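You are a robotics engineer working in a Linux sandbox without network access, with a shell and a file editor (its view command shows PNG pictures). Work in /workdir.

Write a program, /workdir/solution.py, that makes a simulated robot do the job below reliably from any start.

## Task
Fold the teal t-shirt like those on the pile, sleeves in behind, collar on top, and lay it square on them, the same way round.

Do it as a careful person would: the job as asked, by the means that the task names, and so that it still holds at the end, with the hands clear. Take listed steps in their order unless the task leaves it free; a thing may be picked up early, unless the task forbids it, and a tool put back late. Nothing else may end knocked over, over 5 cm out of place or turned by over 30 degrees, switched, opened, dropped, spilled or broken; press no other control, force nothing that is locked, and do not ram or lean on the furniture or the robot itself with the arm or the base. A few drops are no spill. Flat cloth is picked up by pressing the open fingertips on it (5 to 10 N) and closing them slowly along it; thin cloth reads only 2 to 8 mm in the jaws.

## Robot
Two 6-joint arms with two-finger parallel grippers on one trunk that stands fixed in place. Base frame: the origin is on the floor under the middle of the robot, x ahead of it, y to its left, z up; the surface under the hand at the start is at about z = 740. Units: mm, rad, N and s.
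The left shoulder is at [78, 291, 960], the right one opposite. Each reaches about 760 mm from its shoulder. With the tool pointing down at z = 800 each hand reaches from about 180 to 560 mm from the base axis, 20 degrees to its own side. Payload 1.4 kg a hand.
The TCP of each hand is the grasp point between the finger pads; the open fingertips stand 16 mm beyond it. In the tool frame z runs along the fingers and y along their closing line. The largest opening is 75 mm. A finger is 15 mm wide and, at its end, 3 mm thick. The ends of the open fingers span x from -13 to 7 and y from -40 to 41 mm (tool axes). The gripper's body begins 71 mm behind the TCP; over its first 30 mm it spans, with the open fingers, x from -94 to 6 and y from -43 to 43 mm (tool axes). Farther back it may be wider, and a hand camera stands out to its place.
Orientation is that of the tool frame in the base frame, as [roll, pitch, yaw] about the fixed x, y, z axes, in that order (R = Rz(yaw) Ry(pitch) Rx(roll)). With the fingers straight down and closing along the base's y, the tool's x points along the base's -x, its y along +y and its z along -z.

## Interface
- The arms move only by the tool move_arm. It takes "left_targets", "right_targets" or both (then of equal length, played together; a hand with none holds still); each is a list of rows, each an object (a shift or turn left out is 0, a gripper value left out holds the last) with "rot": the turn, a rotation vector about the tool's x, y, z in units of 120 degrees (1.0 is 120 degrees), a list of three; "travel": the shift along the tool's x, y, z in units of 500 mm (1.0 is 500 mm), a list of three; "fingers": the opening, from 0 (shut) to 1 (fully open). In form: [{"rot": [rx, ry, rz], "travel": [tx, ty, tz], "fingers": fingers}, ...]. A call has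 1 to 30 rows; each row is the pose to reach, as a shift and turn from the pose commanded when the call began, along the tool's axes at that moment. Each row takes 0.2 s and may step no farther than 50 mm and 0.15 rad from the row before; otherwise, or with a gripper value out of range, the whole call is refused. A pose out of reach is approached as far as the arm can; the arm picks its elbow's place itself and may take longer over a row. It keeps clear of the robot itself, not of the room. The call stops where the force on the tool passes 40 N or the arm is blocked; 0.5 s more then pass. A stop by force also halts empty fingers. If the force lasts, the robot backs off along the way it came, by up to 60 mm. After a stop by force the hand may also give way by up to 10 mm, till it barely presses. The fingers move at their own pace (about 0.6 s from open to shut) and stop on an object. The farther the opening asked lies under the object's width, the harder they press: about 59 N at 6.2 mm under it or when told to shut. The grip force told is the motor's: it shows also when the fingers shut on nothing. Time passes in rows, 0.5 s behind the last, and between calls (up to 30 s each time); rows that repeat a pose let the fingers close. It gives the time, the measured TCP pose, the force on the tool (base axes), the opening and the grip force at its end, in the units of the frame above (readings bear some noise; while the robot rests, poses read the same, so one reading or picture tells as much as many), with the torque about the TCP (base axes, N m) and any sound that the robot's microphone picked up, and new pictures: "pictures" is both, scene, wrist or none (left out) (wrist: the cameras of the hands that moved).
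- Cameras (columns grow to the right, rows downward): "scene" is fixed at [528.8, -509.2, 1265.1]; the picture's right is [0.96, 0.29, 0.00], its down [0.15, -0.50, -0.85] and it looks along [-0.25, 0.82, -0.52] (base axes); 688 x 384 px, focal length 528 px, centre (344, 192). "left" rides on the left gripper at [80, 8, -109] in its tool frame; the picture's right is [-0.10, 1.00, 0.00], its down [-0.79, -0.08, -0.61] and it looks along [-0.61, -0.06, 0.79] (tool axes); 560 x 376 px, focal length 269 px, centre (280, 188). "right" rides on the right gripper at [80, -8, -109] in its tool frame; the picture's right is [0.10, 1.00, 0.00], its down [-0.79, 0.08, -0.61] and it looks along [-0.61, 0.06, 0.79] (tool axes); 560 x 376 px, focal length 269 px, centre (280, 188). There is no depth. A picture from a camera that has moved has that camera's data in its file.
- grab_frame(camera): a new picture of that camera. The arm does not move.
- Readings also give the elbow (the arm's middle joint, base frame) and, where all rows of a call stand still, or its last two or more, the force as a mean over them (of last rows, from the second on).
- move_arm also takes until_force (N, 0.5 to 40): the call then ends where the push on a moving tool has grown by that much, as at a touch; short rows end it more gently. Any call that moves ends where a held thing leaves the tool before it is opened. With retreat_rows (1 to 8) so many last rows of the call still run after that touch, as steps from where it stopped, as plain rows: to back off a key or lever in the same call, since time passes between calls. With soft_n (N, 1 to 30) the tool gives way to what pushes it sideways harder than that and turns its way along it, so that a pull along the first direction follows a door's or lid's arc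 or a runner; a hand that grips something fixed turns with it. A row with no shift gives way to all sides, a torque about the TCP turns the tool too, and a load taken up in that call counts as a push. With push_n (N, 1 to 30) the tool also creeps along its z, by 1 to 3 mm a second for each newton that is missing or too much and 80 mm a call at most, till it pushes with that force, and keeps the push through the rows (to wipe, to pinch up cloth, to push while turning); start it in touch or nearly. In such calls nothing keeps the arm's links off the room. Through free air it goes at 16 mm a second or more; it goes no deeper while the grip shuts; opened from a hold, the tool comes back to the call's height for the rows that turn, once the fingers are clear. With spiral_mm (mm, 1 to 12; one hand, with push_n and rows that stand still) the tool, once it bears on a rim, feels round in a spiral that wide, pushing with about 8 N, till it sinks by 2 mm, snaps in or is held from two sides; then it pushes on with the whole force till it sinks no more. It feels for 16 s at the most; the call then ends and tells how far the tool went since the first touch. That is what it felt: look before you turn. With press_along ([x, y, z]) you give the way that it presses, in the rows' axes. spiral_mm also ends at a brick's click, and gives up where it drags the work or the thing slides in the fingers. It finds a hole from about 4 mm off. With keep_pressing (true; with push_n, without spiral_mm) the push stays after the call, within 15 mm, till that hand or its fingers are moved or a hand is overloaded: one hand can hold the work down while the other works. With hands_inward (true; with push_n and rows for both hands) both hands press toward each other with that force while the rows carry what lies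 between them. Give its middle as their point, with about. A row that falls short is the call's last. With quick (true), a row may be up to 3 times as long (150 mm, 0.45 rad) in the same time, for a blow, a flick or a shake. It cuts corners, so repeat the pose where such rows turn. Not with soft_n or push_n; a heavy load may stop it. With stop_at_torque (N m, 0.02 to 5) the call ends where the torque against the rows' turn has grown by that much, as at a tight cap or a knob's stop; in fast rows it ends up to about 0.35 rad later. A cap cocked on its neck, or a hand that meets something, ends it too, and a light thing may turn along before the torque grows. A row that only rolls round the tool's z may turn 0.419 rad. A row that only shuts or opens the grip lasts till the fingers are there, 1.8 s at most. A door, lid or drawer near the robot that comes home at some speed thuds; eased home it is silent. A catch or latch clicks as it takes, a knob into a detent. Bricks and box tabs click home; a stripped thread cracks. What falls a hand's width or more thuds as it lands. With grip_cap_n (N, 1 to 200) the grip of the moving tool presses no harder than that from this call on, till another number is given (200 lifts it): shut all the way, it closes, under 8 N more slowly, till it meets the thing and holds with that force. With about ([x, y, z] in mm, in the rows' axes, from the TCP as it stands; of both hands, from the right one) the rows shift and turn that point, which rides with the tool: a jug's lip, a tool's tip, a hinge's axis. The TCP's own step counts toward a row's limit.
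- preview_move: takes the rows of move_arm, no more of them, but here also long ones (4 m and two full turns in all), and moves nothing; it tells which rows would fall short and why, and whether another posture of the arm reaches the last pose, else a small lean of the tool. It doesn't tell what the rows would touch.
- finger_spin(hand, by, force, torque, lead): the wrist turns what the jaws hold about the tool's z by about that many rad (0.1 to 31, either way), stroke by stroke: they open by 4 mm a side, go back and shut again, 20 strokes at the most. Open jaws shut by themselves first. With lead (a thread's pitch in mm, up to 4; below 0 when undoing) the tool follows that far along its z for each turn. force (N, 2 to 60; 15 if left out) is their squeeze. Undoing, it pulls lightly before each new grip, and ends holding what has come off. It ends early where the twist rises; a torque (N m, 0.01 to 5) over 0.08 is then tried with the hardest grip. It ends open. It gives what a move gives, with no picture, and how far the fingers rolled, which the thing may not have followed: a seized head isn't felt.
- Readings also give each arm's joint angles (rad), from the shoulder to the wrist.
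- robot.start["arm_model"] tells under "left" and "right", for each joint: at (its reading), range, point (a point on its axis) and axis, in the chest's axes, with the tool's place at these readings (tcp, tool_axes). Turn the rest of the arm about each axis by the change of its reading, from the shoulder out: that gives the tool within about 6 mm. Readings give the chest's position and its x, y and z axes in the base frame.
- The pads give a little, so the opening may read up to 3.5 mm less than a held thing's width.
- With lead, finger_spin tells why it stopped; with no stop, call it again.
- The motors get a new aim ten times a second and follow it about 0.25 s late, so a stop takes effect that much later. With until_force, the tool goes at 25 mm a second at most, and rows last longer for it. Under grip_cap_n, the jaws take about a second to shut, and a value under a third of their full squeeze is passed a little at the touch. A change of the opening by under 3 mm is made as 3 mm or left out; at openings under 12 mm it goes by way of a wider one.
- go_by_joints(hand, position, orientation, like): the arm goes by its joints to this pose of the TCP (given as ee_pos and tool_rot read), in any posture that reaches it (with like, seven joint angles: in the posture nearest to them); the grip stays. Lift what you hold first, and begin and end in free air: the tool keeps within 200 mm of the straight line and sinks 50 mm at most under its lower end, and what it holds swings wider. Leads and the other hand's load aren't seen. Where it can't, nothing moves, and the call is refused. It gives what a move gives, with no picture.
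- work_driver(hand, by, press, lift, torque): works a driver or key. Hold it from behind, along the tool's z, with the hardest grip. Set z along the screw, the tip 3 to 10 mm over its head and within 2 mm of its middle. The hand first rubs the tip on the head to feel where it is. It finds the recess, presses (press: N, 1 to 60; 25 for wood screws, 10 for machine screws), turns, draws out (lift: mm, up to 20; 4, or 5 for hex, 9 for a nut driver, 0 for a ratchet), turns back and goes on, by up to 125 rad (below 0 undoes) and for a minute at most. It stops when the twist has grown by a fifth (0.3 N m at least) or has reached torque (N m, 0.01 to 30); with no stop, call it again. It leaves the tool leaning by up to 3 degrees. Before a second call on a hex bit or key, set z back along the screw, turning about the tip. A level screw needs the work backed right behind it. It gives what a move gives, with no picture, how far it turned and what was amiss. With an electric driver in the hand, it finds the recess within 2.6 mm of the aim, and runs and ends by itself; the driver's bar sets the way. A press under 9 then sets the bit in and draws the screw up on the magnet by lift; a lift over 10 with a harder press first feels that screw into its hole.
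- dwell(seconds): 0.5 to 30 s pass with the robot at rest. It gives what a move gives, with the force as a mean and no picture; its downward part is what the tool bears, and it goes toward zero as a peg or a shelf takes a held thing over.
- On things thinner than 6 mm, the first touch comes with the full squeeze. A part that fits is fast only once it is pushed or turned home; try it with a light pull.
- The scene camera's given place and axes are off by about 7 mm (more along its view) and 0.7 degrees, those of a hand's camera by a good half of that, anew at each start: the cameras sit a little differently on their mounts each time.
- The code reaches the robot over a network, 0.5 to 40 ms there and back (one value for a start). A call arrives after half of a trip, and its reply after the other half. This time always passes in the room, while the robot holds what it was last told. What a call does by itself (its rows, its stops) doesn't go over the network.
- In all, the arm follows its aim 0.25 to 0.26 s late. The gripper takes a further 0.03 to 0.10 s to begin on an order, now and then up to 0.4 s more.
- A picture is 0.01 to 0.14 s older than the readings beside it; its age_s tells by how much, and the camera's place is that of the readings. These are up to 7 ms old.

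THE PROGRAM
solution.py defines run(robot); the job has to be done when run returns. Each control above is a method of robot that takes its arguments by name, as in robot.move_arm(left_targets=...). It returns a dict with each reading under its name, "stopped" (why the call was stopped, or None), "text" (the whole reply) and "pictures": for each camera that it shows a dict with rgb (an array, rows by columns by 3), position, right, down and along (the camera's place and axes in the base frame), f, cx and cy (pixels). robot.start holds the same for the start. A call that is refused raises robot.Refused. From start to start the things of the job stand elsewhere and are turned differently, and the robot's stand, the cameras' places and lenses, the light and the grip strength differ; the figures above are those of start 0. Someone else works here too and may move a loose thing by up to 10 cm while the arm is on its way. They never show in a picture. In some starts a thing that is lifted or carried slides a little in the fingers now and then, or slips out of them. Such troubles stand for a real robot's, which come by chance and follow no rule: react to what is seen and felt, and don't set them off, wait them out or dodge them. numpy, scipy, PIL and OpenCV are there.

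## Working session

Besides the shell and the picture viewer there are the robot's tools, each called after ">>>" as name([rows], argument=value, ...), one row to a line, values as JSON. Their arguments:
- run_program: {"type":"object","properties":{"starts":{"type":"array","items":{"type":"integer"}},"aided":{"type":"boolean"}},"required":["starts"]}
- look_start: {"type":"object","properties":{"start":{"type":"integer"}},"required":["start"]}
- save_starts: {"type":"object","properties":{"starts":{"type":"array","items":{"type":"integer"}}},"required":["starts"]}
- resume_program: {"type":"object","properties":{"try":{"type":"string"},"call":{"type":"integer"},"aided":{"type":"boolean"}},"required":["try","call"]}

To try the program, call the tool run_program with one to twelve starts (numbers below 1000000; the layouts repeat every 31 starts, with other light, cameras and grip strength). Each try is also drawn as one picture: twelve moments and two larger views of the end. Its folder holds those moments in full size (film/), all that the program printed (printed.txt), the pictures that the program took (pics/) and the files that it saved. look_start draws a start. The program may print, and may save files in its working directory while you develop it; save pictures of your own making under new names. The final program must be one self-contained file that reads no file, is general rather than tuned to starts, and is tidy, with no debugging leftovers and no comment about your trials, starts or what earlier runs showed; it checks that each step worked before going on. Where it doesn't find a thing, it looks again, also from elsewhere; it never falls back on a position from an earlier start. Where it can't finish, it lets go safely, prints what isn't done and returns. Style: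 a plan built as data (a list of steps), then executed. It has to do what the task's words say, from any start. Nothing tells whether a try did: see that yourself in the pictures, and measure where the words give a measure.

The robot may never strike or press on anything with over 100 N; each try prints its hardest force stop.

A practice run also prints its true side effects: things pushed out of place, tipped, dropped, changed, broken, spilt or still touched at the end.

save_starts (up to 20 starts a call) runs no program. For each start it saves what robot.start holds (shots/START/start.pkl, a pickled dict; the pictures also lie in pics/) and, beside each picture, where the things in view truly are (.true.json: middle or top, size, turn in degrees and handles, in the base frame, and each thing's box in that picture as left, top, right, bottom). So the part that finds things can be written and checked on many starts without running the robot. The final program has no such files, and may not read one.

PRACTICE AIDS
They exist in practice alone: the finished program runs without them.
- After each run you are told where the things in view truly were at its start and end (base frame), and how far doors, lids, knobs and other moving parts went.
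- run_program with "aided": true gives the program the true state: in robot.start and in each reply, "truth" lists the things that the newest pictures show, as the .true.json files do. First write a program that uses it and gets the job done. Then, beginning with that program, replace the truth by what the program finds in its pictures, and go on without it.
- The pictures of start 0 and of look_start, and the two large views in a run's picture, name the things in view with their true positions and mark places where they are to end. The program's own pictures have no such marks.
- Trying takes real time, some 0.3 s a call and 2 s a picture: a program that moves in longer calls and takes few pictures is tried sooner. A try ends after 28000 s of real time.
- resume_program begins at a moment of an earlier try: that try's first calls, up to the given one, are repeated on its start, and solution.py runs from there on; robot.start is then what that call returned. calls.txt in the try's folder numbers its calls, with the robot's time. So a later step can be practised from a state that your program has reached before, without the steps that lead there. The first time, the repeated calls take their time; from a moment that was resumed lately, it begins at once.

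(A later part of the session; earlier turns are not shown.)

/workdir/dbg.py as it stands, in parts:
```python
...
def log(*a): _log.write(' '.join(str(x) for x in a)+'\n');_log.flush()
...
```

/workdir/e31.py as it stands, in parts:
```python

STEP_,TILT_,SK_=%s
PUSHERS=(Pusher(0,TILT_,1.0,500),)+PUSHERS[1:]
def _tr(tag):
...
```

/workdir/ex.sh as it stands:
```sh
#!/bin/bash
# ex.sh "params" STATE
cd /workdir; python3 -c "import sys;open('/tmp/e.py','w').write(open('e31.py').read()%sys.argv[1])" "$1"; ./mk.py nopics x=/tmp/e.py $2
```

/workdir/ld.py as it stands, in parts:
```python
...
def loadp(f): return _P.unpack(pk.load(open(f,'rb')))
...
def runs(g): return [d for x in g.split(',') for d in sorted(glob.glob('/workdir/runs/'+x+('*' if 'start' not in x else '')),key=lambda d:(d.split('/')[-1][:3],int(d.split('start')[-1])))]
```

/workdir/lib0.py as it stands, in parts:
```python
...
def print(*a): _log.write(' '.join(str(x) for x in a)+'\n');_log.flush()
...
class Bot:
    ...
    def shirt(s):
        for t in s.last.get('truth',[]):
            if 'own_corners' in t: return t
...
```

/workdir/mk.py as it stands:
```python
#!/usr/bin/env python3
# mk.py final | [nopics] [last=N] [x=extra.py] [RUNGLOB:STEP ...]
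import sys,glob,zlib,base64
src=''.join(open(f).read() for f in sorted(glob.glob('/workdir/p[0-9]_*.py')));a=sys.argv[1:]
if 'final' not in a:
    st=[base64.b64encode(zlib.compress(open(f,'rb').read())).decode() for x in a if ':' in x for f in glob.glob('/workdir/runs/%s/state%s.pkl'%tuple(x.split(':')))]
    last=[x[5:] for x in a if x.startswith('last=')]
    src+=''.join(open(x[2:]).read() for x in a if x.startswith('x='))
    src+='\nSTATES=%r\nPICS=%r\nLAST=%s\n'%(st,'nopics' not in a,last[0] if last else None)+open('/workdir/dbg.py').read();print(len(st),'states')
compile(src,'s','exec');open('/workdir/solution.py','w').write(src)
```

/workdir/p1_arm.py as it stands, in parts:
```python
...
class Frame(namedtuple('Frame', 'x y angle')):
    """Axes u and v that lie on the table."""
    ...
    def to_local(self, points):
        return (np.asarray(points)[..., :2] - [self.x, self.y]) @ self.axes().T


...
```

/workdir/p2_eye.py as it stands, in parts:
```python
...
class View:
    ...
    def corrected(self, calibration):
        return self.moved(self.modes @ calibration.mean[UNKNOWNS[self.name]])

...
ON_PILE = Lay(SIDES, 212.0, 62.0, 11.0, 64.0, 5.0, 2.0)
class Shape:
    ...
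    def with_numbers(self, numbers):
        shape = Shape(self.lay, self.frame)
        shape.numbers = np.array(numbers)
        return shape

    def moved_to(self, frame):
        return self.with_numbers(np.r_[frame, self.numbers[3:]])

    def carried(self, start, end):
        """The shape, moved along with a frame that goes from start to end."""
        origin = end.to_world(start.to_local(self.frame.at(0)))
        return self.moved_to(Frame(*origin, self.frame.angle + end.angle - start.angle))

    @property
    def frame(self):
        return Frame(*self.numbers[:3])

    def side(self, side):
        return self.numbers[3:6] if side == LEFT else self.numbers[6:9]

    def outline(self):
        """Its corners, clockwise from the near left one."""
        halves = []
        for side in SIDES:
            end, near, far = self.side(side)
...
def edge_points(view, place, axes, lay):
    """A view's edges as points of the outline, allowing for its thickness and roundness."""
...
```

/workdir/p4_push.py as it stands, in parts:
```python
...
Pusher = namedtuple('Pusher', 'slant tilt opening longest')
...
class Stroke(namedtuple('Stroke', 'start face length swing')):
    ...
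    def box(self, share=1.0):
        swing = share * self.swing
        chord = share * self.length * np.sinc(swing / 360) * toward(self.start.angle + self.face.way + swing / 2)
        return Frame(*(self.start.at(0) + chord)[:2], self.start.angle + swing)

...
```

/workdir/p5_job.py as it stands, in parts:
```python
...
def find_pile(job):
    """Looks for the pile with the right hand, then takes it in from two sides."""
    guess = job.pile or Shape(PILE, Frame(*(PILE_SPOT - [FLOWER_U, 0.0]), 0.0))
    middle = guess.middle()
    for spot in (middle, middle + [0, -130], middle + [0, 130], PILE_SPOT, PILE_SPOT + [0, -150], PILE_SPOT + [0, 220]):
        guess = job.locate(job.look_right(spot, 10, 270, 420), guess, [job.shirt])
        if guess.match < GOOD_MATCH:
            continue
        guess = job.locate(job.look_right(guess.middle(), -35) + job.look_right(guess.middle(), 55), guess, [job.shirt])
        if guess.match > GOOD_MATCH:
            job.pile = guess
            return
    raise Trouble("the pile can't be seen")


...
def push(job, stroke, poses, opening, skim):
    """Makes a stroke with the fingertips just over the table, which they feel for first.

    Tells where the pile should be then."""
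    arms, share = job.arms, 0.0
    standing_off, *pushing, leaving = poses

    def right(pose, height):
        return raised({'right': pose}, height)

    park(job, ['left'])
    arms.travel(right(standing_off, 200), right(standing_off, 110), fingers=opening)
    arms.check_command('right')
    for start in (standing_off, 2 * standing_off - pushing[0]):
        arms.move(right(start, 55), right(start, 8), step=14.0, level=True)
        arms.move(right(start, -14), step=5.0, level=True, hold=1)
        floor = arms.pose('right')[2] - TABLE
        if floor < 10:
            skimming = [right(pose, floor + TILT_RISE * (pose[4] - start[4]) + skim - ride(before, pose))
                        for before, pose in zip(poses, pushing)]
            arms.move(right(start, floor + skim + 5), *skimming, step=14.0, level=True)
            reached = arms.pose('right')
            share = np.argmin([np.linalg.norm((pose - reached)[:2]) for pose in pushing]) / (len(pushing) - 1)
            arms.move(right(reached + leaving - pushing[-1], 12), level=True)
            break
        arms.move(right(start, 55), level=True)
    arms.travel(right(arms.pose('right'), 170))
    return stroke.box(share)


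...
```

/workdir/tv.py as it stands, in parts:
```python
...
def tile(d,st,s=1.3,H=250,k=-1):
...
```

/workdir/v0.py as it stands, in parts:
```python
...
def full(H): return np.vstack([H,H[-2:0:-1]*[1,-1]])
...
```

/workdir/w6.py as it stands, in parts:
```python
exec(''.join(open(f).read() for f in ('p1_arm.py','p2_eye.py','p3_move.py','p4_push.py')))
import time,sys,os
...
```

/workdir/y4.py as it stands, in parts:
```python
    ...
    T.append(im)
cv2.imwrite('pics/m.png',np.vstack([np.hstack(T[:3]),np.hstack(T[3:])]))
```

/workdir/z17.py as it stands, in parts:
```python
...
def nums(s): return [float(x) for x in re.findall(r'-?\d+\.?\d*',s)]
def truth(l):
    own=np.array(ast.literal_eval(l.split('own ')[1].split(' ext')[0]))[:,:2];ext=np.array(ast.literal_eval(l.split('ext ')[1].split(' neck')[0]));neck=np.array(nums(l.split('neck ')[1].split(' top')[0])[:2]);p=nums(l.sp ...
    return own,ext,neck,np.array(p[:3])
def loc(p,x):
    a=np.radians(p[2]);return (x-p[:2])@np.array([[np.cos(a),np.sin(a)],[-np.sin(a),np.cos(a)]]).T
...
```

>>> resume_program(try="069_start205", call=105, aided=true)

```text
start 205: the program ran to its end; ended at 313 s after 22 calls; force stops 0; side effects: none; picture: runs/073_start205/film.png
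truly, at the start (base frame, mm): teal t-shirt middle [521.0, -55.0, 742.0], its own corners (two of the hem, then the upper outer ends) [[300.0, 125.0, 742.0], [280.0, -207.0, 742.0], [620.0, -314.0, 743.0], [651.0, 189.0, 743.0]], the middle of its top edge [724.0, -68.0, 742.0], 100% lying open; folded teal t-shirt middle [480.0, -586.0, 771.0], turned -102.0 degrees; folded teal t-shirt middle [490.0, -588.0, 750.0], turned -104.0 degrees
truly, at the end (base frame, mm): teal t-shirt middle [473.0, -602.0, 794.0], its own corners (two of the hem, then the upper outer ends) [[555.0, -600.0, 791.0], [553.0, -612.0, 792.0], [537.0, -560.0, 795.0], [519.0, -665.0, 794.0]], the middle of its top edge [583.0, -639.0, 783.0], 28% lying open; folded teal t-shirt middle [489.0, -589.0, 771.0], turned -101.0 degrees; folded teal t-shirt middle [503.0, -594.0, 750.0], turned -101.0 degrees
```

```bash
cd /workdir; grep -hE "TR|PUSH" runs/07[1-3]_start205/log.txt | cut -c1-200
```

```text
  PUSH [387.8 -80.3   8.1] way -90 L 210 swing 13 -> [ 439.9 -283.3   20.7] open 1.0 [363.5   8.2 740.   98.1  -8.    0. ] tilts [-8, -8, -8, -8, -8, -8, -8, -8, -8, -8, -8, -8] | truth 385,-76,12 400
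  TR 6.0 -8 0 end top [ 440. -288.  771.] 21.0 low [14.5 -1.3] 750.0 -3.0 neck [103.  -24.6] ext [  73.3  -88.  -112.5   83.6]
  PUSH [ 445.4 -292.    18.3] way -90 L 300 swing -25 -> [ 474.5 -588.6   -7. ] open 1.0 [ 432.2 -200.5  740.   108.3   -8.     0. ] tilts [-8, -8, -8, -8, -8, -8, -8, -8, -8, -8, -8, -8, -8, -8, -8, 
  TR 6.0 -8 0 end top [ 476. -591.  771.] -6.0 low [13.9 -7.6] 750.0 -3.0 neck [101.6 -38.6] ext [ -91.1 -125.5   69.3   70.1]
  PUSH [387.8 -80.3   8.1] way -90 L 210 swing 13 -> [ 439.9 -283.3   20.7] open 1.0 [363.5   8.2 740.   98.1  -8.    0. ] tilts [-8, -8, -8, -8, -8, -8, -8, -8, -8, -8, -8, -8] | truth 385,-76,12 400
  TR 30.0 -8 0 end top [ 439. -289.  771.] 21.0 low [14.5 -1.3] 750.0 -3.0 neck [102.8 -22.3] ext [  76.5  -85.4 -110.3   85.4]
  PUSH [ 443.5 -292.1   18.4] way -90 L 301 swing -25 -> [ 474.  -588.7   -6.7] open 1.0 [ 430.  -200.7  740.   108.4   -8.     0. ] tilts [-8, -8, -8, -8, -8, -8, -8, -8, -8, -8, -8, -8, -8, -8, -8, 
  TR 30.0 -8 0 end top [ 475. -589.  771.] -7.0 low [13.  -7.5] 750.0 -2.0 neck [102.1 -27.8] ext [ -84.  -115.7   80.2   77.4]
  PUSH [387.8 -80.3   8.1] way -90 L 210 swing 13 -> [ 439.9 -283.3   20.7] open 1.0 [363.5   8.2 740.   98.1 -20.    0. ] tilts [-12, -20, -20, -20, -20, -20, -20, -20, -20, -20, -20, -20] | truth 38
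  TR 14.0 -20 0 end top [ 449. -280.  771.] 23.0 low [14.6  3.6] 750.0 0.0 neck [101.9 -31.3] ext [  71.2  -89.3 -118.4   76.6]
  PUSH [ 453.5 -283.3   20.5] way -90 L 310 swing -31 -> [ 479.2 -588.1  -10.8] open 1.0 [ 439.8 -191.2  740.   110.5  -20.     0. ] tilts [-20, -20, -20, -20, -20, -20, -20, -20, -20, -20, -20, -20, 
  TR 14.0 -20 0 end top [ 489. -589.  771.] -11.0 low [14.7 -2.2] 750.0 0.0 neck [101.8 -31.1] ext [ -90.2 -118.6   77.    71.2]
```

```bash
cd /workdir; for r in 069_start205 069_start236 069_start267 067_start183 067_start133; do echo $r; sed -n '/STEP I/,/END I/p' runs/$r/log.txt | grep -E "PUSH|truth own|locate 4" | sed -E 's/tilts \[([-0-9]+),.* ([-0-9]+)\] /t \1 \2 /; s/truth own.*\|//' | cut -c1-200; done; grep -h "hardest\|force stop" -r runs/067_*/printed.txt runs/067_*/log.txt | head; grep -h NOTE runs/067_*/log.txt | cut -c1-250 | head
```

```text
069_start205
  PUSH [ 480.2 -588.   -11.7] way 90 L 98 swing 12 -> [ 490.2 -490.5    0. ] open 0.05 [ 482.9 -688.7  740.   -71.7   26.     0. ] t 30 18 | truth 480,-586,-12 490,-588,-14
  locate 4 [ 149.5 -524.6    5.1  230.    72.6   76.6  228.3   91.6  105.1] m0.88 box [ 486.8 -506.6    3.8  216.9  172.9]
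  PUSH [ 486.8 -506.6    3.8] way 90 L 240 swing 14 -> [ 441.1 -271.7   18.2] open 1.0 [ 504.8 -603.7  740.   -86.2   16.     0. ] t 24 -8 | truth 484,-495,7 500,-505,1
  locate 4 [ 125.  -403.6   23.3  227.5   78.2   68.4  227.7   92.3  100.5] m0.90 box [ 439.  -281.1   20.9  218.6  169.7]
  PUSH [ 439.  -281.1   20.9] way 90 L 215 swing -15 -> [389.9 -72.9   5.6] open 1.0 [ 461.1 -377.5  740.   -69.1   -8.     0. ] t -8 -8 | truth 434,-275,24 449,-279,19
  locate 4 [  55.4 -136.8   11.4  230.    82.5   67.6  226.    90.3  100.3] m0.89 box [387.8 -80.3   8.1 218.4 170.3]
   piles 385,-76,12 400,-75,7
069_start236
  PUSH [ 477.5 -588.2  -12.1] way 90 L 270 swing 32 -> [ 458.3 -322.5   20.3] open 1.0 [ 462.  -685.1  740.  -102.1   28.     0. ] t 32 -8 | truth 480,-586,-12 490,-588,-14
  locate 4 [ 139.7 -453.9   23.4  229.4   75.5   73.1  228.    93.1  101.3] m0.91 box [ 453.8 -330.2   22.   217.4  171.5]
  PUSH [ 453.8 -330.2   22. ] way 90 L 263 swing -17 -> [392.1 -75.6   5.2] open 1.0 [ 479.1 -425.7  740.   -68.    -8.     0. ] t -8 -8 | truth 451,-323,24 467,-328,22
  locate 4 [  56.7 -125.9    9.4  228.1   81.1   73.5  226.6   89.5  100.4] m0.92 box [390.3 -79.7   6.9 218.9 172.3]
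   piles 388,-76,9 404,-74,7
069_start267
  PUSH [ 481.  -587.4  -12. ] way 90 L 98 swing 12 -> [ 491.3 -489.9   -0.2] open 0.05 [ 483.3 -688.1  740.   -72.    26.     0. ] t 30 18 | truth 480,-586,-12 490,-588,-14
  locate 4 [ 157.6 -514.7    3.5  225.4   72.8   79.2  224.8   90.7  108.4] m0.90 box [ 493.3 -505.7    2.1  220.9  175.5]
  PUSH [ 493.3 -505.7    2.1] way 90 L 180 swing 16 -> [ 461.6 -329.1   18.3] open 1.0 [ 514.1 -603.   740.   -87.9   20.     0. ] t 28 -4 | truth 490,-494,3 502,-506,-1
  locate 4 [ 147.9 -448.2   21.   223.7   77.6   92.2  227.8   90.2   96.4] m0.96 box [ 462.9 -331.7   22.1  220.3  178.2]
  PUSH [ 462.9 -331.7   22.1] way 90 L 264 swing -15 -> [397.5 -77.    6.7] open 1.0 [ 489.3 -426.7  740.   -67.9   -8.     0. ] t -4 -8 | truth 459,-328,22 473,-332,19
  locate 4 [  63.8 -127.6    8.8  221.7   82.    97.   226.9   87.    95.4] m0.98 box [395.2 -77.3   9.6 221.7 180.8]
   piles 392,-77,10 405,-74,8
067_start183
  PUSH [ 456.5 -632.8   21. ] way 90 L 150 swing -22 -> [ 431.2 -485.9   -1.5] open 1.0 [ 447.8 -741.1  740.   -69.    28.     0. ] t 32 -8 | truth 454,-630,22 462,-621,19
  locate 4 [  92.1 -489.3    1.   227.4   73.9   81.9  225.6   93.7  102.7] m0.87 box [ 428.4 -493.6    0.9  219.5  176.1]
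  PUSH [ 428.4 -493.6    0.9] way 90 L 407 swing 8 -> [393.1 -89.    9.1] open 1.0 [ 433.8 -591.6  740.   -89.1   -4.     0. ] t 4 -8 | truth 427,-480,1 439,-490,0
  locate 4 [  61.5 -151.    11.1  224.6   84.3   96.6  226.3   86.3   96.4] m0.98 box [391.  -86.8  11.4 220.6 181.8]
   piles 389,-86,12 401,-83,11
067_start133
  PUSH [ 504.3 -504.6   33.3] way 90 L 210 swing -25 -> [ 430.5 -309.8    8.1] open 1.0 [ 538.8 -599.1  740.   -56.7   24.     0. ] t 28 -8 | truth 498,-509,34 503,-504,31
  locate 4 [  92.8 -372.9   11.1  230.7   82.3   94.2  229.4   87.3  100.9] m0.96 box [ 425.1 -310.5   10.9  216.   182.3]
  PUSH [ 425.1 -310.5   10.9] way 90 L 241 swing -5 -> [389.5 -72.3   6.1] open 1.0 [ 439.8 -407.5  740.   -79.1   -8.     0. ] t -8 -8 | truth 423,-309,12 437,-310,9
  locate 4 [  58.3 -127.1    9.5  233.8   84.2   96.4  228.8   81.    98.6] m0.97 box [392.3 -71.    8.8 214.7 180.1]
   piles 387,-72,10 401,-68,7
  NOTE 114 ['stopped in row 15 (right hand): the force on the tool passed its limit at 40 N (the readings are from after the stop); the commanded pose is now the measured one']
  NOTE 114 ['stopped in row 13 (right hand): the force on the tool passed its limit at 40 N (the readings are from after the stop); the commanded pose is now the measured one']
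```

```bash
cd /workdir; cat ld.py; cat ov.py; grep -E "STEP|locate" runs/069_start205/log.txt | cut -c1-170
```

```text
import glob,os,sys,pickle as pk,re
exec(''.join(open(f).read() for f in sorted(glob.glob('/workdir/p[0-9]_*.py'))))
_s=open('/workdir/dbg.py').read();exec(_s[_s.index('class _P:'):_s.index('class pickle:')])
np.set_printoptions(linewidth=200,suppress=True,precision=1)
def loadp(f): return _P.unpack(pk.load(open(f,'rb')))
def num(f): return int(re.search(r'[A-Z](\d+)[_.]',f.split('/')[-1])[1])
def runs(g): return [d for x in g.split(',') for d in sorted(glob.glob('/workdir/runs/'+x+('*' if 'start' not in x else '')),key=lambda d:(d.split('/')[-1][:3],int(d.split('start')[-1])))]
import json,pickle,numpy as np,glob
from PIL import Image
for s in range(31):
    d=pickle.load(open(f'shots/{s}/start.pkl','rb'))
    t=json.load(open(f'shots/{s}/pics/000_scene.true.json'))['things']
    print(s,'L',d['left_ee_pos'],'R',d['right_ee_pos'],'cam',d['pictures']['scene']['position'],d['pictures']['scene']['along'],d['pictures']['scene']['f'],d['pictures']['left']['f'])
    for x in t:
        if 'corners' in x:
            c=np.array(x['own_corners']);n=np.array(x['neck']);h=(c[0]+c[1])/2
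            v=n-h
            print('   ',x['name'],x['centre'],'hemw %.0f span %.0f len %.0f ang %.1f'%(np.linalg.norm(c[0]-c[1]),np.linalg.norm(c[2]-c[3]),np.linalg.norm(v),np.degrees(np.arctan2(v[1],v[0]))),'hem',h[:2],'neck',n[:2],x['top_z'])
        else: print('   ',x['name'],x['centre'],x.get('size'),x.get('yaw'),x.get('foot_top_z'))
for k in range(4):
    rows=[]
    for s in range(k*8,min(31,k*8+8)):
        d=pickle.load(open(f'shots/{s}/start.pkl','rb'))['pictures']
        rows.append(np.hstack([np.array(Image.fromarray(d[c]['rgb']).resize(w)) for c,w in (('scene',(394,220)),('left',(328,220)),('right',(328,220)))]))
    Image.fromarray(np.vstack(rows)).save(f'pics/ov{k}.png')
STEP A find the shirt
  locate 9 [293.2 -38.3  -3.8  -0.   90.   90.   -0.   90.   90. ] m0.96
  locate 3 [291.4 -37.9  -3.9  -0.   90.   90.   -0.   90.   90. ] m0.97
STEP B find the pile
  locate 2 [ 163.3 -513.8  -13.1  227.9   89.9   93.9  225.7   92.8   94.9] m0.80 box [ 490.7 -590.9  -12.8  219.2  185.8]
  locate 4 [ 150.6 -517.5  -11.9  230.1   85.    92.1  226.4   87.8   93.7] m0.94 box [ 480.2 -588.4  -11.8  217.7  179.4]
STEP C draw the shirt within reach
  locate 2 [291.9 -38.   -4.   -0.   90.   90.   -0.   90.   90. ] m0.79
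  locate 3 [233.2 -33.5  -1.6  -0.   90.   90.   -0.   90.   90. ] m0.97
STEP D fold the first side and sleeve behind
  locate 2 [231.6 -35.4  -1.4  -0.   90.   90.   -0.   90.   90. ] m0.97
  locate 3 [225.6  23.2  -2.    5.6  62.9  75.9   4.3  90.   90. ] m0.93
STEP E fold the second side and sleeve behind
  locate 3 [223.6  -1.6  -0.8   5.1  77.6  84.   10.1  67.8  82.6] m0.89 box [450.4  -1.9  -1.3 438.4 156. ]
STEP F fold the lower half behind
  locate 3 [ 76.4  -7.1   0.5 199.9  87.5  97.9 199.6  72.1  85.1] m0.79 box [399.2   2.6   0.1 246.2 171.3]
STEP G slide the folded shirt ahead
  locate 3 [344.8 -78.    4.6 197.5  84.4 103.8 202.6  73.   79.8] m0.80 box [666.  -43.2   6.1 246.  170.5]
STEP H see where the pile is now
  locate 2 [ 152.4 -517.8  -12.1  234.1   89.1   90.3  227.9   89.7   95. ] m0.92 box [ 483.1 -590.1  -12.7  215.   182.1]
  locate 4 [ 149.9 -518.2  -11.7  231.3   85.2   91.2  227.4   87.7   93.9] m0.95 box [ 480.2 -588.   -11.7  216.7  179. ]
STEP I bring the pile within reach of both hands
  locate 2 [ 152.2 -526.6    5.7  235.1   76.1   89.7  228.1   91.5  100.5] m0.87 box [ 489.9 -499.3    6.4  214.4  178.9]
  locate 4 [ 149.5 -524.6    5.1  230.    72.6   76.6  228.3   91.6  105.1] m0.88 box [ 486.8 -506.6    3.8  216.9  172.9]
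  locate 2 [ 125.5 -399.4   22.8  233.9   78.8   69.7  228.8   93.2   98.3] m0.88 box [ 441.8 -277.8   20.9  214.8  170. ]
  locate 4 [ 125.  -403.6   23.3  227.5   78.2   68.4  227.7   92.3  100.5] m0.90 box [ 439.  -281.1   20.9  218.6  169.7]
  locate 2 [  54.8 -133.4   11.1  230.4   81.    67.3  227.4   86.4  103.3] m0.84 box [388.  -78.7   7.  217.7 169.1]
  locate 4 [  55.4 -136.8   11.4  230.    82.5   67.6  226.    90.3  100.3] m0.89 box [387.8 -80.3   8.1 218.4 170.3]
STEP J lay the shirt on the pile
  locate 6 [  67.2 -159.5   12.6  222.3  101.1   90.4  208.4   68.1   90.8] m0.87 box [388.2 -79.7   8.4 231.2 175.2]
STEP K put the pile back in its place
  locate 6 [ 147.4 -438.9   24.7  227.5  109.6   93.8  206.7   64.1   97.8] m0.88 box [ 444.2 -290.9   18.5  230.3  182.6]
  locate 6 [ 145.5 -574.9   -6.6  228.8  106.9  105.9  210.4   65.3   97. ] m0.90 box [ 477.5 -600.8  -10.8  227.   187.5]
STEP L take the hands away
STEP M see that the shirt lies square on the pile
```

```bash
cd /workdir; cat > pv.py <<'E'
# pv.py RUN fitname : edges of each view in the fitted shape's frame, and pictures
from ld import *
d=runs(sys.argv[1])[0];T=[]
for n in sys.argv[2:]:
    views,guess,cal,others,sh=loadp(f'{d}/fit_{n}.pkl');im=np.full((376,376,3),255,'u1');fr=sh.box()[0]
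    px=lambda p:(int(188-1.2*p[1]),int(188-1.2*p[0]))
    cv2.polylines(im,[np.array([px(p) for p in fr.to_local(sh.outline())])],True,(0,0,0))
    for v,c in zip(views,[(255,0,0),(0,160,0),(0,0,255),(0,160,160),(160,0,160),(100,100,100)]):
        for p in fr.to_local(edge_points(v,*v.corrected(cal),sh.lay)[0]):
            if abs(p).max()<160: cv2.circle(im,px(p),1,c,-1)
    k=int(n[1:]);T.append(np.hstack([im]+[cv2.imread(f'{d}/{n[0]}{j}_right.jpg') for j in (k-1,k)]));print(n,[v.name for v in views],sh.numbers,sh.match)
cv2.imwrite('pics/m.png',np.vstack(T))
E
ls runs/069_start205/fit_I*; python3 pv.py 069_start205 H2 I2 I8
```

```text
runs/069_start205/fit_I0.pkl
runs/069_start205/fit_I2.pkl
runs/069_start205/fit_I3.pkl
runs/069_start205/fit_I5.pkl
runs/069_start205/fit_I6.pkl
runs/069_start205/fit_I8.pkl
H2 ['scene', 'right', 'scene', 'right'] [ 149.9 -518.2  -11.7  231.3   85.2   91.2  227.4   87.7   93.9] 0.9501661129568106
I2 ['scene', 'right', 'scene', 'right'] [ 149.5 -524.6    5.1  230.    72.6   76.6  228.3   91.6  105.1] 0.88
I8 ['scene', 'right', 'scene', 'right'] [  55.4 -136.8   11.4  230.    82.5   67.6  226.    90.3  100.3] 0.8918918918918919
```

View /workdir/pics/m.png

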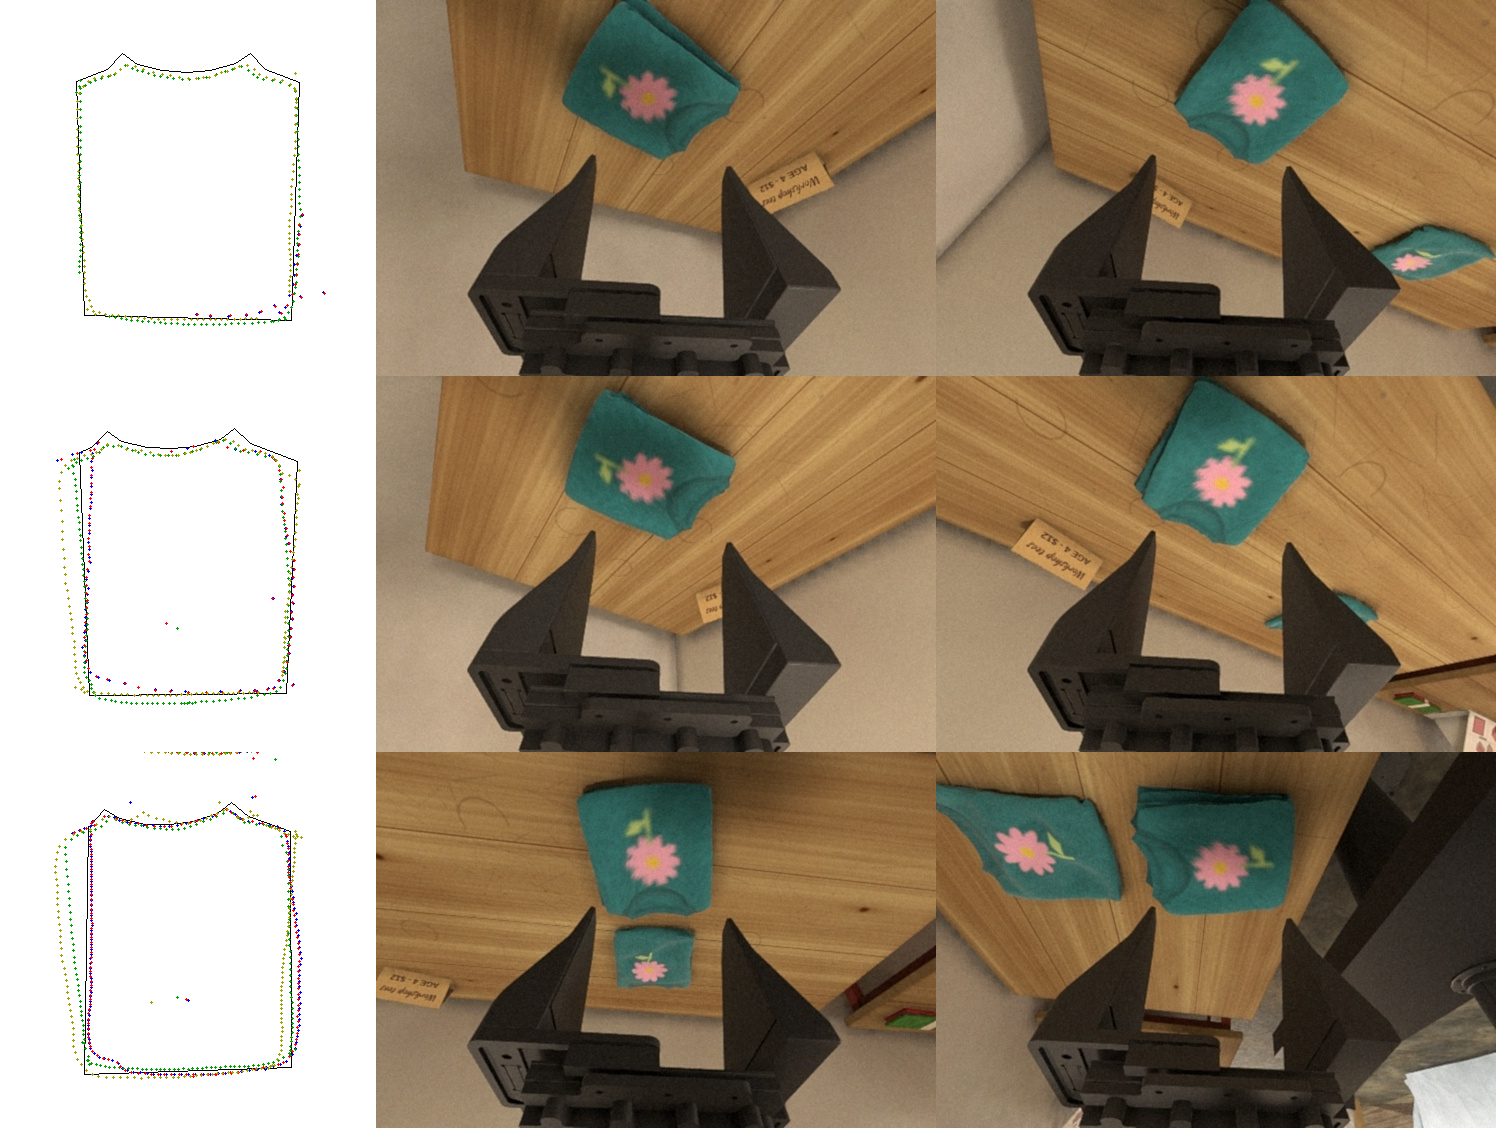

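```bash
cd /workdir; cat > z20.py <<'E'
exec(open('z17.py').read().split('D=[]')[0])
O=[]
for r in sys.argv[1].split('+'):
  for f in sorted(glob.glob(f'runs/{r}*/log.txt')):
    L=open(f).read().split('\n');T={};S={};step=None;W={}
    for l in L:
        if l.startswith('STEP'): step=l[5];S[step]=[]
        elif step: S[step].append(l)
        if 'truth own' in l: T[step]=truth(l)
    if 'I' not in T or 'H' not in T: continue
    o=[]
    for k,ls in (('H',S['H']),('I',S['H']+S['I'])):
        g=[l for l in ls if 'locate' in l][-1];b=nums(g.split('box')[1]);fr=nums(g.split('[')[1].split(']')[0]);p=T[k][3];a=np.radians(fr[2])
        c=np.array(fr[:2])+337*np.array([np.cos(a),np.sin(a)])
        o+=[*loc(p,np.array(b[:2])),b[2]-p[2],*loc(p,c),fr[2]-p[2]]
    n=int(f.split('start')[1].split('/')[0]);nj=loc(T['J'][3],T['J'][2])[1] if 'J' in T else np.nan
    O.append((n%31,f[5:17],np.array(o),np.array(fr[3:]),nj))
X=np.array([o[2] for o in O]);print(len(X),'H box, H frame, I box, I frame');print(X.mean(0));print(X.std(0));print(abs(X-X.mean(0)).max(0));print(np.mean([o[3] for o in O],0))
for k in (6,9): nk=X[:,k+1]+np.radians(X[:,k+2])*110;print('neck-level v',nk.mean(),nk.std(),abs(nk-nk.mean()).max())
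nk=X[:,[7,10]].mean(1)+np.radians(X[:,[8,11]].mean(1))*110;print('blend',nk.mean(),nk.std(),abs(nk-nk.mean()).max())
for o in sorted(O,key=lambda o:o[2][7]+2*o[2][8])[:10]: print(o[0],o[1],o[2][6:].round(1),o[3],'%.0f'%o[4])
E
python3 z20.py 06[2-9]
```

```text
51 H box, H frame, I box, I frame
[ 2.71 -0.27 -0.51  3.14  1.49 -0.06  2.36  0.55 -0.16  3.18  2.19 -0.35]
[2.58 2.29 0.49 2.92 1.83 0.63 1.29 2.1  0.89 1.55 1.8  0.72]
[6.28 6.13 1.19 7.54 4.51 2.04 3.03 5.34 3.74 4.22 4.46 1.85]
[225.92  82.52  91.79 226.84  86.53  94.31]
neck-level v 0.2489778523329174 3.3187888841460658 12.524627760833681
neck-level v 1.51592784867312 2.646010779241667 7.019155993776063
blend 0.8824528505030189 2.4147123459830353 6.120035028478404
19 069_start205 [ 1.8 -4.8 -3.9  1.9  5.5 -0.6] [230.   82.5  67.6 226.   90.3 100.3] -21
19 069_start236 [ 1.7 -4.  -2.1  2.   4.9  0.4] [228.1  81.1  73.5 226.6  89.5 100.4] -14
19 067_start174 [ 4.5 -1.1 -2.   5.7 -1.9 -1.9] [223.   82.7  99.  227.7  81.5  98.6] -5
5 063_start98/ [ 0.2 -2.7 -1.1  1.2  0.2 -1.5] [224.7  81.1  89.4 227.7  88.4  94.2] 1
28 067_start152 [ 2.6 -2.1 -1.2  3.3  3.7  0. ] [227.1  82.9  80.7 226.   90.1  97.7] -9
7 063_start100 [ 1.2 -2.7 -0.2  1.9  1.6  0. ] [226.3  82.1  86.4 227.3  90.2  96. ] -3
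28 067_start183 [ 1.8 -1.2 -0.6  3.1 -0.8 -0.9] [224.6  84.3  96.6 226.3  86.3  96.4] 4
9 067_start133 [ 5.4  0.1 -1.2  3.7 -0.1 -0.5] [233.8  84.2  96.4 228.8  81.   98.6] 0
18 065_start111 [ 1.3 -0.6 -0.8  2.3  2.2 -0.9] [225.7  82.2  90.2 226.7  87.9  94.9] -8
28 066_start121 [ 3.6 -1.6 -0.2  4.7  2.5 -0.9] [224.2  79.4  90.  227.8  89.7  94.6] -18
```

```bash
cd /workdir; python3 - <<'E'
s=open('e31.py').read()
s=s.replace("STEP_,TILT_,SK_=%s\nPUSHERS=(Pusher(0,TILT_,1.0,500),)+PUSHERS[1:]","STEP_,TILT_,SK_,EXTRA_=%s\nPUSHERS=(Pusher(0,TILT_,1.0,500),)+tuple(Pusher(*e) for e in EXTRA_)+PUSHERS[1:]")
open('e31.py','w').write(s)
E
grep "END J" runs/067_start{183,152,131}/log.txt; ./ex.sh "30.0,-8,0,()" "067_start183:J"
```

```text
runs/067_start183/log.txt:  END J call 96 real 1172
runs/067_start152/log.txt:  END J call 101 real 1173
runs/067_start131/log.txt:  END J call 89 real 1274
1 states
```

>>> resume_program(try="067_start183", call=96, aided=true)

```text
start 183: the program ran to its end; ended at 302 s after 31 calls; force stops 0; side effects: none; picture: runs/074_start183/film.png
truly, at the start (base frame, mm): teal t-shirt middle [491.0, -72.0, 742.0], its own corners (two of the hem, then the upper outer ends) [[227.0, 35.0, 742.0], [305.0, -288.0, 742.0], [661.0, -291.0, 743.0], [544.0, 200.0, 743.0]], the middle of its top edge [688.0, -25.0, 742.0], 100% lying open
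truly, at the end (base frame, mm): teal t-shirt middle [466.0, -624.0, 794.0], its own corners (two of the hem, then the upper outer ends) [[544.0, -581.0, 791.0], [542.0, -604.0, 791.0], [496.0, -542.0, 793.0], [541.0, -650.0, 792.0]], the middle of its top edge [574.0, -581.0, 783.0], 27% lying open; folded teal t-shirt middle [474.0, -620.0, 771.0], turned -69.0 degrees; folded teal t-shirt middle [484.0, -621.0, 750.0], turned -69.0 degrees
```

```bash
cd /workdir; ./ex.sh "14.0,-8,0,()" 067_start183:J
```

```text
1 states
```

>>> resume_program(try="067_start183", call=96, aided=true)

```text
start 183: the program ran to its end; ended at 309 s after 32 calls; force stops 0; side effects: none; picture: runs/075_start183/film.png
truly, at the start (base frame, mm): teal t-shirt middle [491.0, -72.0, 742.0], its own corners (two of the hem, then the upper outer ends) [[227.0, 35.0, 742.0], [305.0, -288.0, 742.0], [661.0, -291.0, 743.0], [544.0, 200.0, 743.0]], the middle of its top edge [688.0, -25.0, 742.0], 100% lying open
truly, at the end (base frame, mm): teal t-shirt middle [471.0, -637.0, 794.0], its own corners (two of the hem, then the upper outer ends) [[547.0, -590.0, 791.0], [546.0, -612.0, 791.0], [496.0, -553.0, 793.0], [548.0, -658.0, 792.0]], the middle of its top edge [576.0, -588.0, 783.0], 27% lying open; folded teal t-shirt middle [474.0, -620.0, 771.0], turned -66.0 degrees; folded teal t-shirt middle [484.0, -622.0, 750.0], turned -66.0 degrees
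```

```bash
cd /workdir; ./ex.sh "30.0,-8,0,((-15,-14,0.05,110),(15,-14,0.05,110))" 067_start183:J
```

```text
1 states
```

>>> resume_program(try="067_start183", call=96, aided=true)

```text
start 183: the program ran to its end; ended at 328 s after 41 calls; force stops 0; side effects: none; picture: runs/076_start183/film.png
truly, at the start (base frame, mm): teal t-shirt middle [491.0, -72.0, 742.0], its own corners (two of the hem, then the upper outer ends) [[227.0, 35.0, 742.0], [305.0, -288.0, 742.0], [661.0, -291.0, 743.0], [544.0, 200.0, 743.0]], the middle of its top edge [688.0, -25.0, 742.0], 100% lying open
truly, at the end (base frame, mm): teal t-shirt middle [467.0, -629.0, 794.0], its own corners (two of the hem, then the upper outer ends) [[545.0, -587.0, 791.0], [543.0, -609.0, 791.0], [497.0, -547.0, 793.0], [542.0, -655.0, 792.0]], the middle of its top edge [574.0, -586.0, 783.0], 27% lying open; folded teal t-shirt middle [473.0, -621.0, 771.0], turned -69.0 degrees; folded teal t-shirt middle [484.0, -622.0, 750.0], turned -69.0 degrees
```

```bash
cd /workdir; grep -hE "TR|PUSH" runs/07[4-6]_start183/log.txt | sed -E 's/tilts \[([-0-9]+),.* ([-0-9]+)\] /t \1 \2 /' | cut -c1-200; grep -h "truth own" runs/067_start183/log.txt | tail -2
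```

```text
  PUSH [391.  -86.8  11.4] way -90 L 330 swing -10 -> [ 428.  -414.3    1.5] open 1.0 [378.7   3.5 740.  101.4  -8.    0. ] t -8 -8 | truth 389,-86,12 401,-83,11
  TR 30.0 -8 0 end top [ 433. -407.  771.] 0.0 low [11. -3.] 750.0 0.0 neck [107.   3.] ext [ 76. -80. -84. 101.]
  PUSH [ 436.9 -412.9    0.1] way -90 L 123 swing 8 -> [ 446.  -535.3    8.4] open 1.0 [ 423.6 -321.9  740.    90.1   -8.     0. ] t -8 -8 | truth 433,-407,0 444,-410,0
  TR 30.0 -8 0 end top [ 433. -407.  771.] 0.0 low [11. -3.] 750.0 0.0 neck [ 117. -107.] ext [ -60. -214. -193.  -10.]
  PUSH [ 446.9 -534.8    7.1] way -90 L 98 swing 11 -> [ 467.9 -630.3   17.8] open 0.05 [ 414.7 -447.   740.    67.1  -14.     0. ] t -14 -14 | truth 444,-528,7 456,-525,7
  TR 30.0 -8 0 end top [ 444. -528.  771.] 7.0 low [12.3  1.5] 750.0 0.0 neck [121.7 -67.3] ext [ -49.6 -199.6 -151.6   24.5]
  PUSH [391.  -86.8  11.4] way -90 L 330 swing -10 -> [ 428.  -414.3    1.5] open 1.0 [378.7   3.5 740.  101.4  -8.    0. ] t -8 -8 | truth 389,-86,12 401,-83,11
  TR 14.0 -8 0 end top [ 434. -407.  771.] 0.0 low [11. -3.] 750.0 0.0 neck [107.  -6.] ext [ 67. -88. -94.  93.]
  PUSH [ 438.2 -416.4   -0.7] way -90 L 121 swing 9 -> [ 446.1 -536.9    8.2] open 1.0 [ 425.2 -325.2  740.    89.3   -8.     0. ] t -8 -8 | truth 434,-407,0 445,-410,0
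  TR 14.0 -8 0 end top [ 445. -529.  771.] 7.0 low [11.4  2.6] 750.0 0.0 neck [106.7  -9.1] ext [ 62.6 -92.8 -96.9  89.9]
  PUSH [ 449.2 -541.2    6.5] way -90 L 91 swing 11 -> [ 468.5 -630.2   17.9] open 0.05 [ 415.  -453.5  740.    66.5  -14.     0. ] t -14 -14 | truth 444,-530,7 456,-525,7
  TR 14.0 -8 0 end top [ 473. -620.  771.] 24.0 low [ 8.3 -5.9] 750.0 0.0 neck [107.5 -11.7] ext [ 59.7 -95.6 -99.9  87.3]
  PUSH [391.  -86.8  11.4] way -90 L 330 swing -10 -> [ 428.  -414.3    1.5] open 1.0 [378.7   3.5 740.  101.4  -8.    0. ] t -8 -8 | truth 389,-86,12 401,-83,11
  TR 30.0 -8 0 end top [ 433. -408.  771.] 0.0 low [11. -2.] 750.0 0.0 neck [107.   0.] ext [ 74. -82. -87. 100.]
  PUSH [ 437.2 -413.8   -0.2] way -90 L 122 swing 9 -> [ 445.9 -535.8    8.4] open 1.0 [ 424.  -322.8  740.    89.8   -8.     0. ] t -8 -8 | truth 433,-408,0 444,-410,0
  TR 30.0 -8 0 end top [ 445. -528.  771.] 7.0 low [12.4  2.5] 750.0 0.0 neck [106.6  -2. ] ext [ 71.6 -84.6 -88.7  97.8]
  PUSH [ 448.3 -535.6    6.6] way -90 L 73 swing 8 -> [ 461.8 -607.    14.9] open 0.05 [ 415.9 -447.8  740.    81.6  -14.     0. ] t -14 -14 | truth 445,-528,7 457,-524,7
  TR 30.0 -8 0 end top [ 464. -599.  771.] 16.0 low [11.1 -1.1] 750.0 0.0 neck [106.7  -1.5] ext [ 70.4 -84.9 -89.1  98.1]
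  PUSH [ 469.1 -606.6   15.5] way -90 L 21 swing 4 -> [ 475.4 -626.9   19.3] open 0.05 [ 412.1 -528.   740.    75.5  -14.     0. ] t -14 -14 | truth 464,-600,16 475,-597,16
  TR 30.0 -8 0 end top [ 473. -621.  771.] 20.0 low [10.  -4.7] 750.0 0.0 neck [106.9  -1.7] ext [ 68.1 -87.3 -89.7  97.5]
  truth own [[543, -591, 791], [540, -614, 791], [495, -551, 793], [538, -660, 792]] ext [[347, -596], [400, -742], [603, -674], [522, -504]] neck 572,-592,783 top 815.0 | piles 470,-622,20 482,-623,20
  truth own [[543, -591, 791], [540, -614, 791], [495, -551, 793], [538, -660, 792]] ext [[347, -596], [400, -742], [603, -674], [522, -504]] neck 572,-592,783 top 815.0 | piles 470,-622,20 482,-623,20
```

```bash
cd /workdir; grep -l "passed its limit" runs/06[5-7]*/log.txt; grep -n "PUSHERS =" p4_push.py; for f in $(grep -l "passed its limit" runs/067*/log.txt); do grep -B3 -A2 "passed its limit" $f | cut -c1-170; grep "END J" $f; done; ls -d runs/07*
```

```text
runs/067_start131/log.txt
runs/067_start162/log.txt
14:PUSHERS = Pusher(0, -8, 1.0, 500), Pusher(-30, -14, 0.05, 110), Pusher(30, -14, 0.05, 110)
   c111 t287   | r 319,-369,851,69,-21,-0 lag 1,1,2,-0,1,-0 F0,-1,3 g4.0
   c112 t289   | r 319,-370,749,69,-21,-0 lag 2,1,2,-0,1,-0 F0,-1,2 g4.0
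   c113 t291   | r 319,-371,741,70,-23,-0 lag 2,-1,16,1,-1,-0 F-2,4,14 g4.2
  NOTE 114 ['stopped in row 15 (right hand): the force on the tool passed its limit at 40 N (the readings are from after the stop); the commanded pose is now the measured
   c114 t295   | r 321,-466,744,81,-20,2 lag 0,0,0,0,0,0 F2,-1,-1 g4.0
   c115 t296   | r 309,-439,753,81,-20,2 lag 0,-1,-2,0,-0,0 F0,-2,-0 g4.0
  END J call 89 real 1274
   c111 t267   | r 326,-377,851,70,-21,-0 lag 2,1,2,-0,1,-1 F1,0,1 g3.4
   c112 t269   | r 326,-376,749,70,-21,-0 lag 2,1,2,-0,1,-0 F0,-0,2 g3.4
   c113 t271   | r 327,-378,742,71,-23,-1 lag 3,-0,17,1,-1,-1 F-3,4,13 g3.6
  NOTE 114 ['stopped in row 13 (right hand): the force on the tool passed its limit at 40 N (the readings are from after the stop); the commanded pose is now the measured
   c114 t274   | r 334,-495,745,85,-19,1 lag 0,0,0,0,0,0 F1,0,1 g3.4
   c115 t275   | r 323,-469,753,85,-19,1 lag 1,-1,-2,0,0,0 F4,-1,-4 g3.4
  END J call 89 real 1170
runs/070_start205
runs/071_start205
runs/072_start205
runs/073_start205
runs/074_start183
runs/075_start183
runs/076_start183
```

```bash
cd /workdir; cp p5_job.py old_p5_068.txt; cp p2_eye.py old_p2_068.txt; python3 - <<'E'
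s=open('p2_eye.py').read()
a='''    @property
    def frame(self):
        return Frame(*self.numbers[:3])
'''
b='''    def evened(self):
        """The shape with both sides alike, so that its middle line is that of the print and the collar."""
        return self.with_numbers(np.r_[self.frame, np.tile((self.side(LEFT) + self.side(RIGHT)) / 2, 2)])

'''
assert a in s;s=s.replace(a,b+a);open('p2_eye.py','w').write(s)
s=open('p5_job.py').read()
a="            job.pile = guess\n";assert a in s;s=s.replace(a,"            job.pile = guess.evened()\n")
a='''    Tells where the pile should be then."""
    arms, share = job.arms, 0.0
'''
b='''    A shirt on the pile creeps while a stroke lasts, so then it is brisk. Tells where the pile should be after it."""
    arms, share, pace = job.arms, 0.0, 30.0 if job.shirt.lay == ON_PILE else 14.0
'''
assert a in s;s=s.replace(a,b)
a="*skimming, step=14.0, level=True)";assert a in s;s=s.replace(a,"*skimming, step=pace, level=True)")
open('p5_job.py','w').write(s)
E
printf '\nPUSHERS = Pusher(0, -8, 1.0, 500), Pusher(-30, -22, 0.05, 110), Pusher(30, -22, 0.05, 110)\n' > e32.py; ./mk.py nopics x=e32.py 067_start131:J; awk 'length>120' p*.py
```

```text
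1 states
    k=int(n[1:]);T.append(np.hstack([im]+[cv2.imread(f'{d}/{n[0]}{j}_right.jpg') for j in (k-1,k)]));print(n,[v.name for v in views],sh.numbers,sh.match)
```

>>> resume_program(try="067_start131", call=89, aided=true)

```text
start 131: the program ran to its end; ended at 352 s after 51 calls; force stops 3, the hardest at 40 N; side effects: none; picture: runs/077_start131/film.png
truly, at the start (base frame, mm): teal t-shirt middle [474.0, -114.0, 742.0], its own corners (two of the hem, then the upper outer ends) [[230.0, 34.0, 742.0], [256.0, -298.0, 742.0], [608.0, -356.0, 743.0], [569.0, 147.0, 743.0]], the middle of its top edge [676.0, -98.0, 742.0], 100% lying open; folded teal t-shirt middle [388.0, -578.0, 771.0], turned -63.0 degrees; folded teal t-shirt middle [394.0, -574.0, 750.0], turned -66.0 degrees
truly, at the end (base frame, mm): teal t-shirt middle [389.0, -552.0, 795.0], its own corners (two of the hem, then the upper outer ends) [[474.0, -495.0, 786.0], [482.0, -536.0, 790.0], [405.0, -476.0, 796.0], [473.0, -591.0, 799.0]], the middle of its top edge [491.0, -516.0, 783.0], 25% lying open; folded teal t-shirt middle [396.0, -556.0, 771.0], turned -69.0 degrees; folded teal t-shirt middle [405.0, -554.0, 750.0], turned -70.0 degrees
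```

```bash
cd /workdir; grep -E "PUSH|NOTE" runs/077_start131/log.txt | sed -E 's/tilts \[([-0-9]+),.* ([-0-9]+)\] /t \1 \2 /' | cut -c1-170; ./mk.py nopics; python3 -c "print([(n,n%31) for n in (205,236,267,224,255,226,245,225,246,233,234,239)])"
```

```text
  PUSH [389.8 -72.    8.7] way -90 L 210 swing -25 -> [ 375.6 -279.9  -16.5] open 1.0 [398.9  21.4 740.   98.7  -8.    0. ] t 0 -8 | truth 385,-75,9 397,-67,8
  PUSH [ 378.7 -272.9  -18.1] way -90 L 217 swing 29 -> [ 366.  -487.1   11.3] open 1.0 [ 382.2 -178.3  740.    71.9   -8.     0. ] t -8 -8 | truth 372,-272,-18 380,-275,
  NOTE 104 ['stopped in row 9 (right hand): the force on the tool passed its limit at 40 N (the readings are from after the stop); the commanded pose is now the measured 
  PUSH [ 367.3 -360.3   -6.2] way -90 L 124 swing 16 -> [ 371.3 -483.3    9.9] open 1.0 [ 352.2 -267.1  740.    83.8   -8.     0. ] t -8 -8 | truth 361,-361,-6 370,-368,-
  PUSH [ 371.6 -485.5    8. ] way -90 L 96 swing 17 -> [ 398.6 -577.2   24.8] open 0.05 [ 325.5 -400.   740.    68.   -22.     0. ] t -22 -22 | truth 368,-483,9 379,-478,
  NOTE 124 ['stopped in row 7 (right hand): the force on the tool passed its limit at 40 N (the readings are from after the stop); the commanded pose is now the measured 
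  PUSH [ 384.3 -515.3   15. ] way -90 L 63 swing 9 -> [ 405.3 -574.5   24.1] open 0.05 [ 334.  -434.6  740.    75.   -22.     0. ] t -22 -22 | truth 378,-515,16 389,-511,
  NOTE 134 ['stopped in row 7 (right hand): the force on the tool passed its limit at 40 N (the readings are from after the stop); the commanded pose is now the measured 
0 states
[(205, 19), (236, 19), (267, 19), (224, 7), (255, 7), (226, 9), (245, 28), (225, 8), (246, 29), (233, 16), (234, 17), (239, 22)]
```

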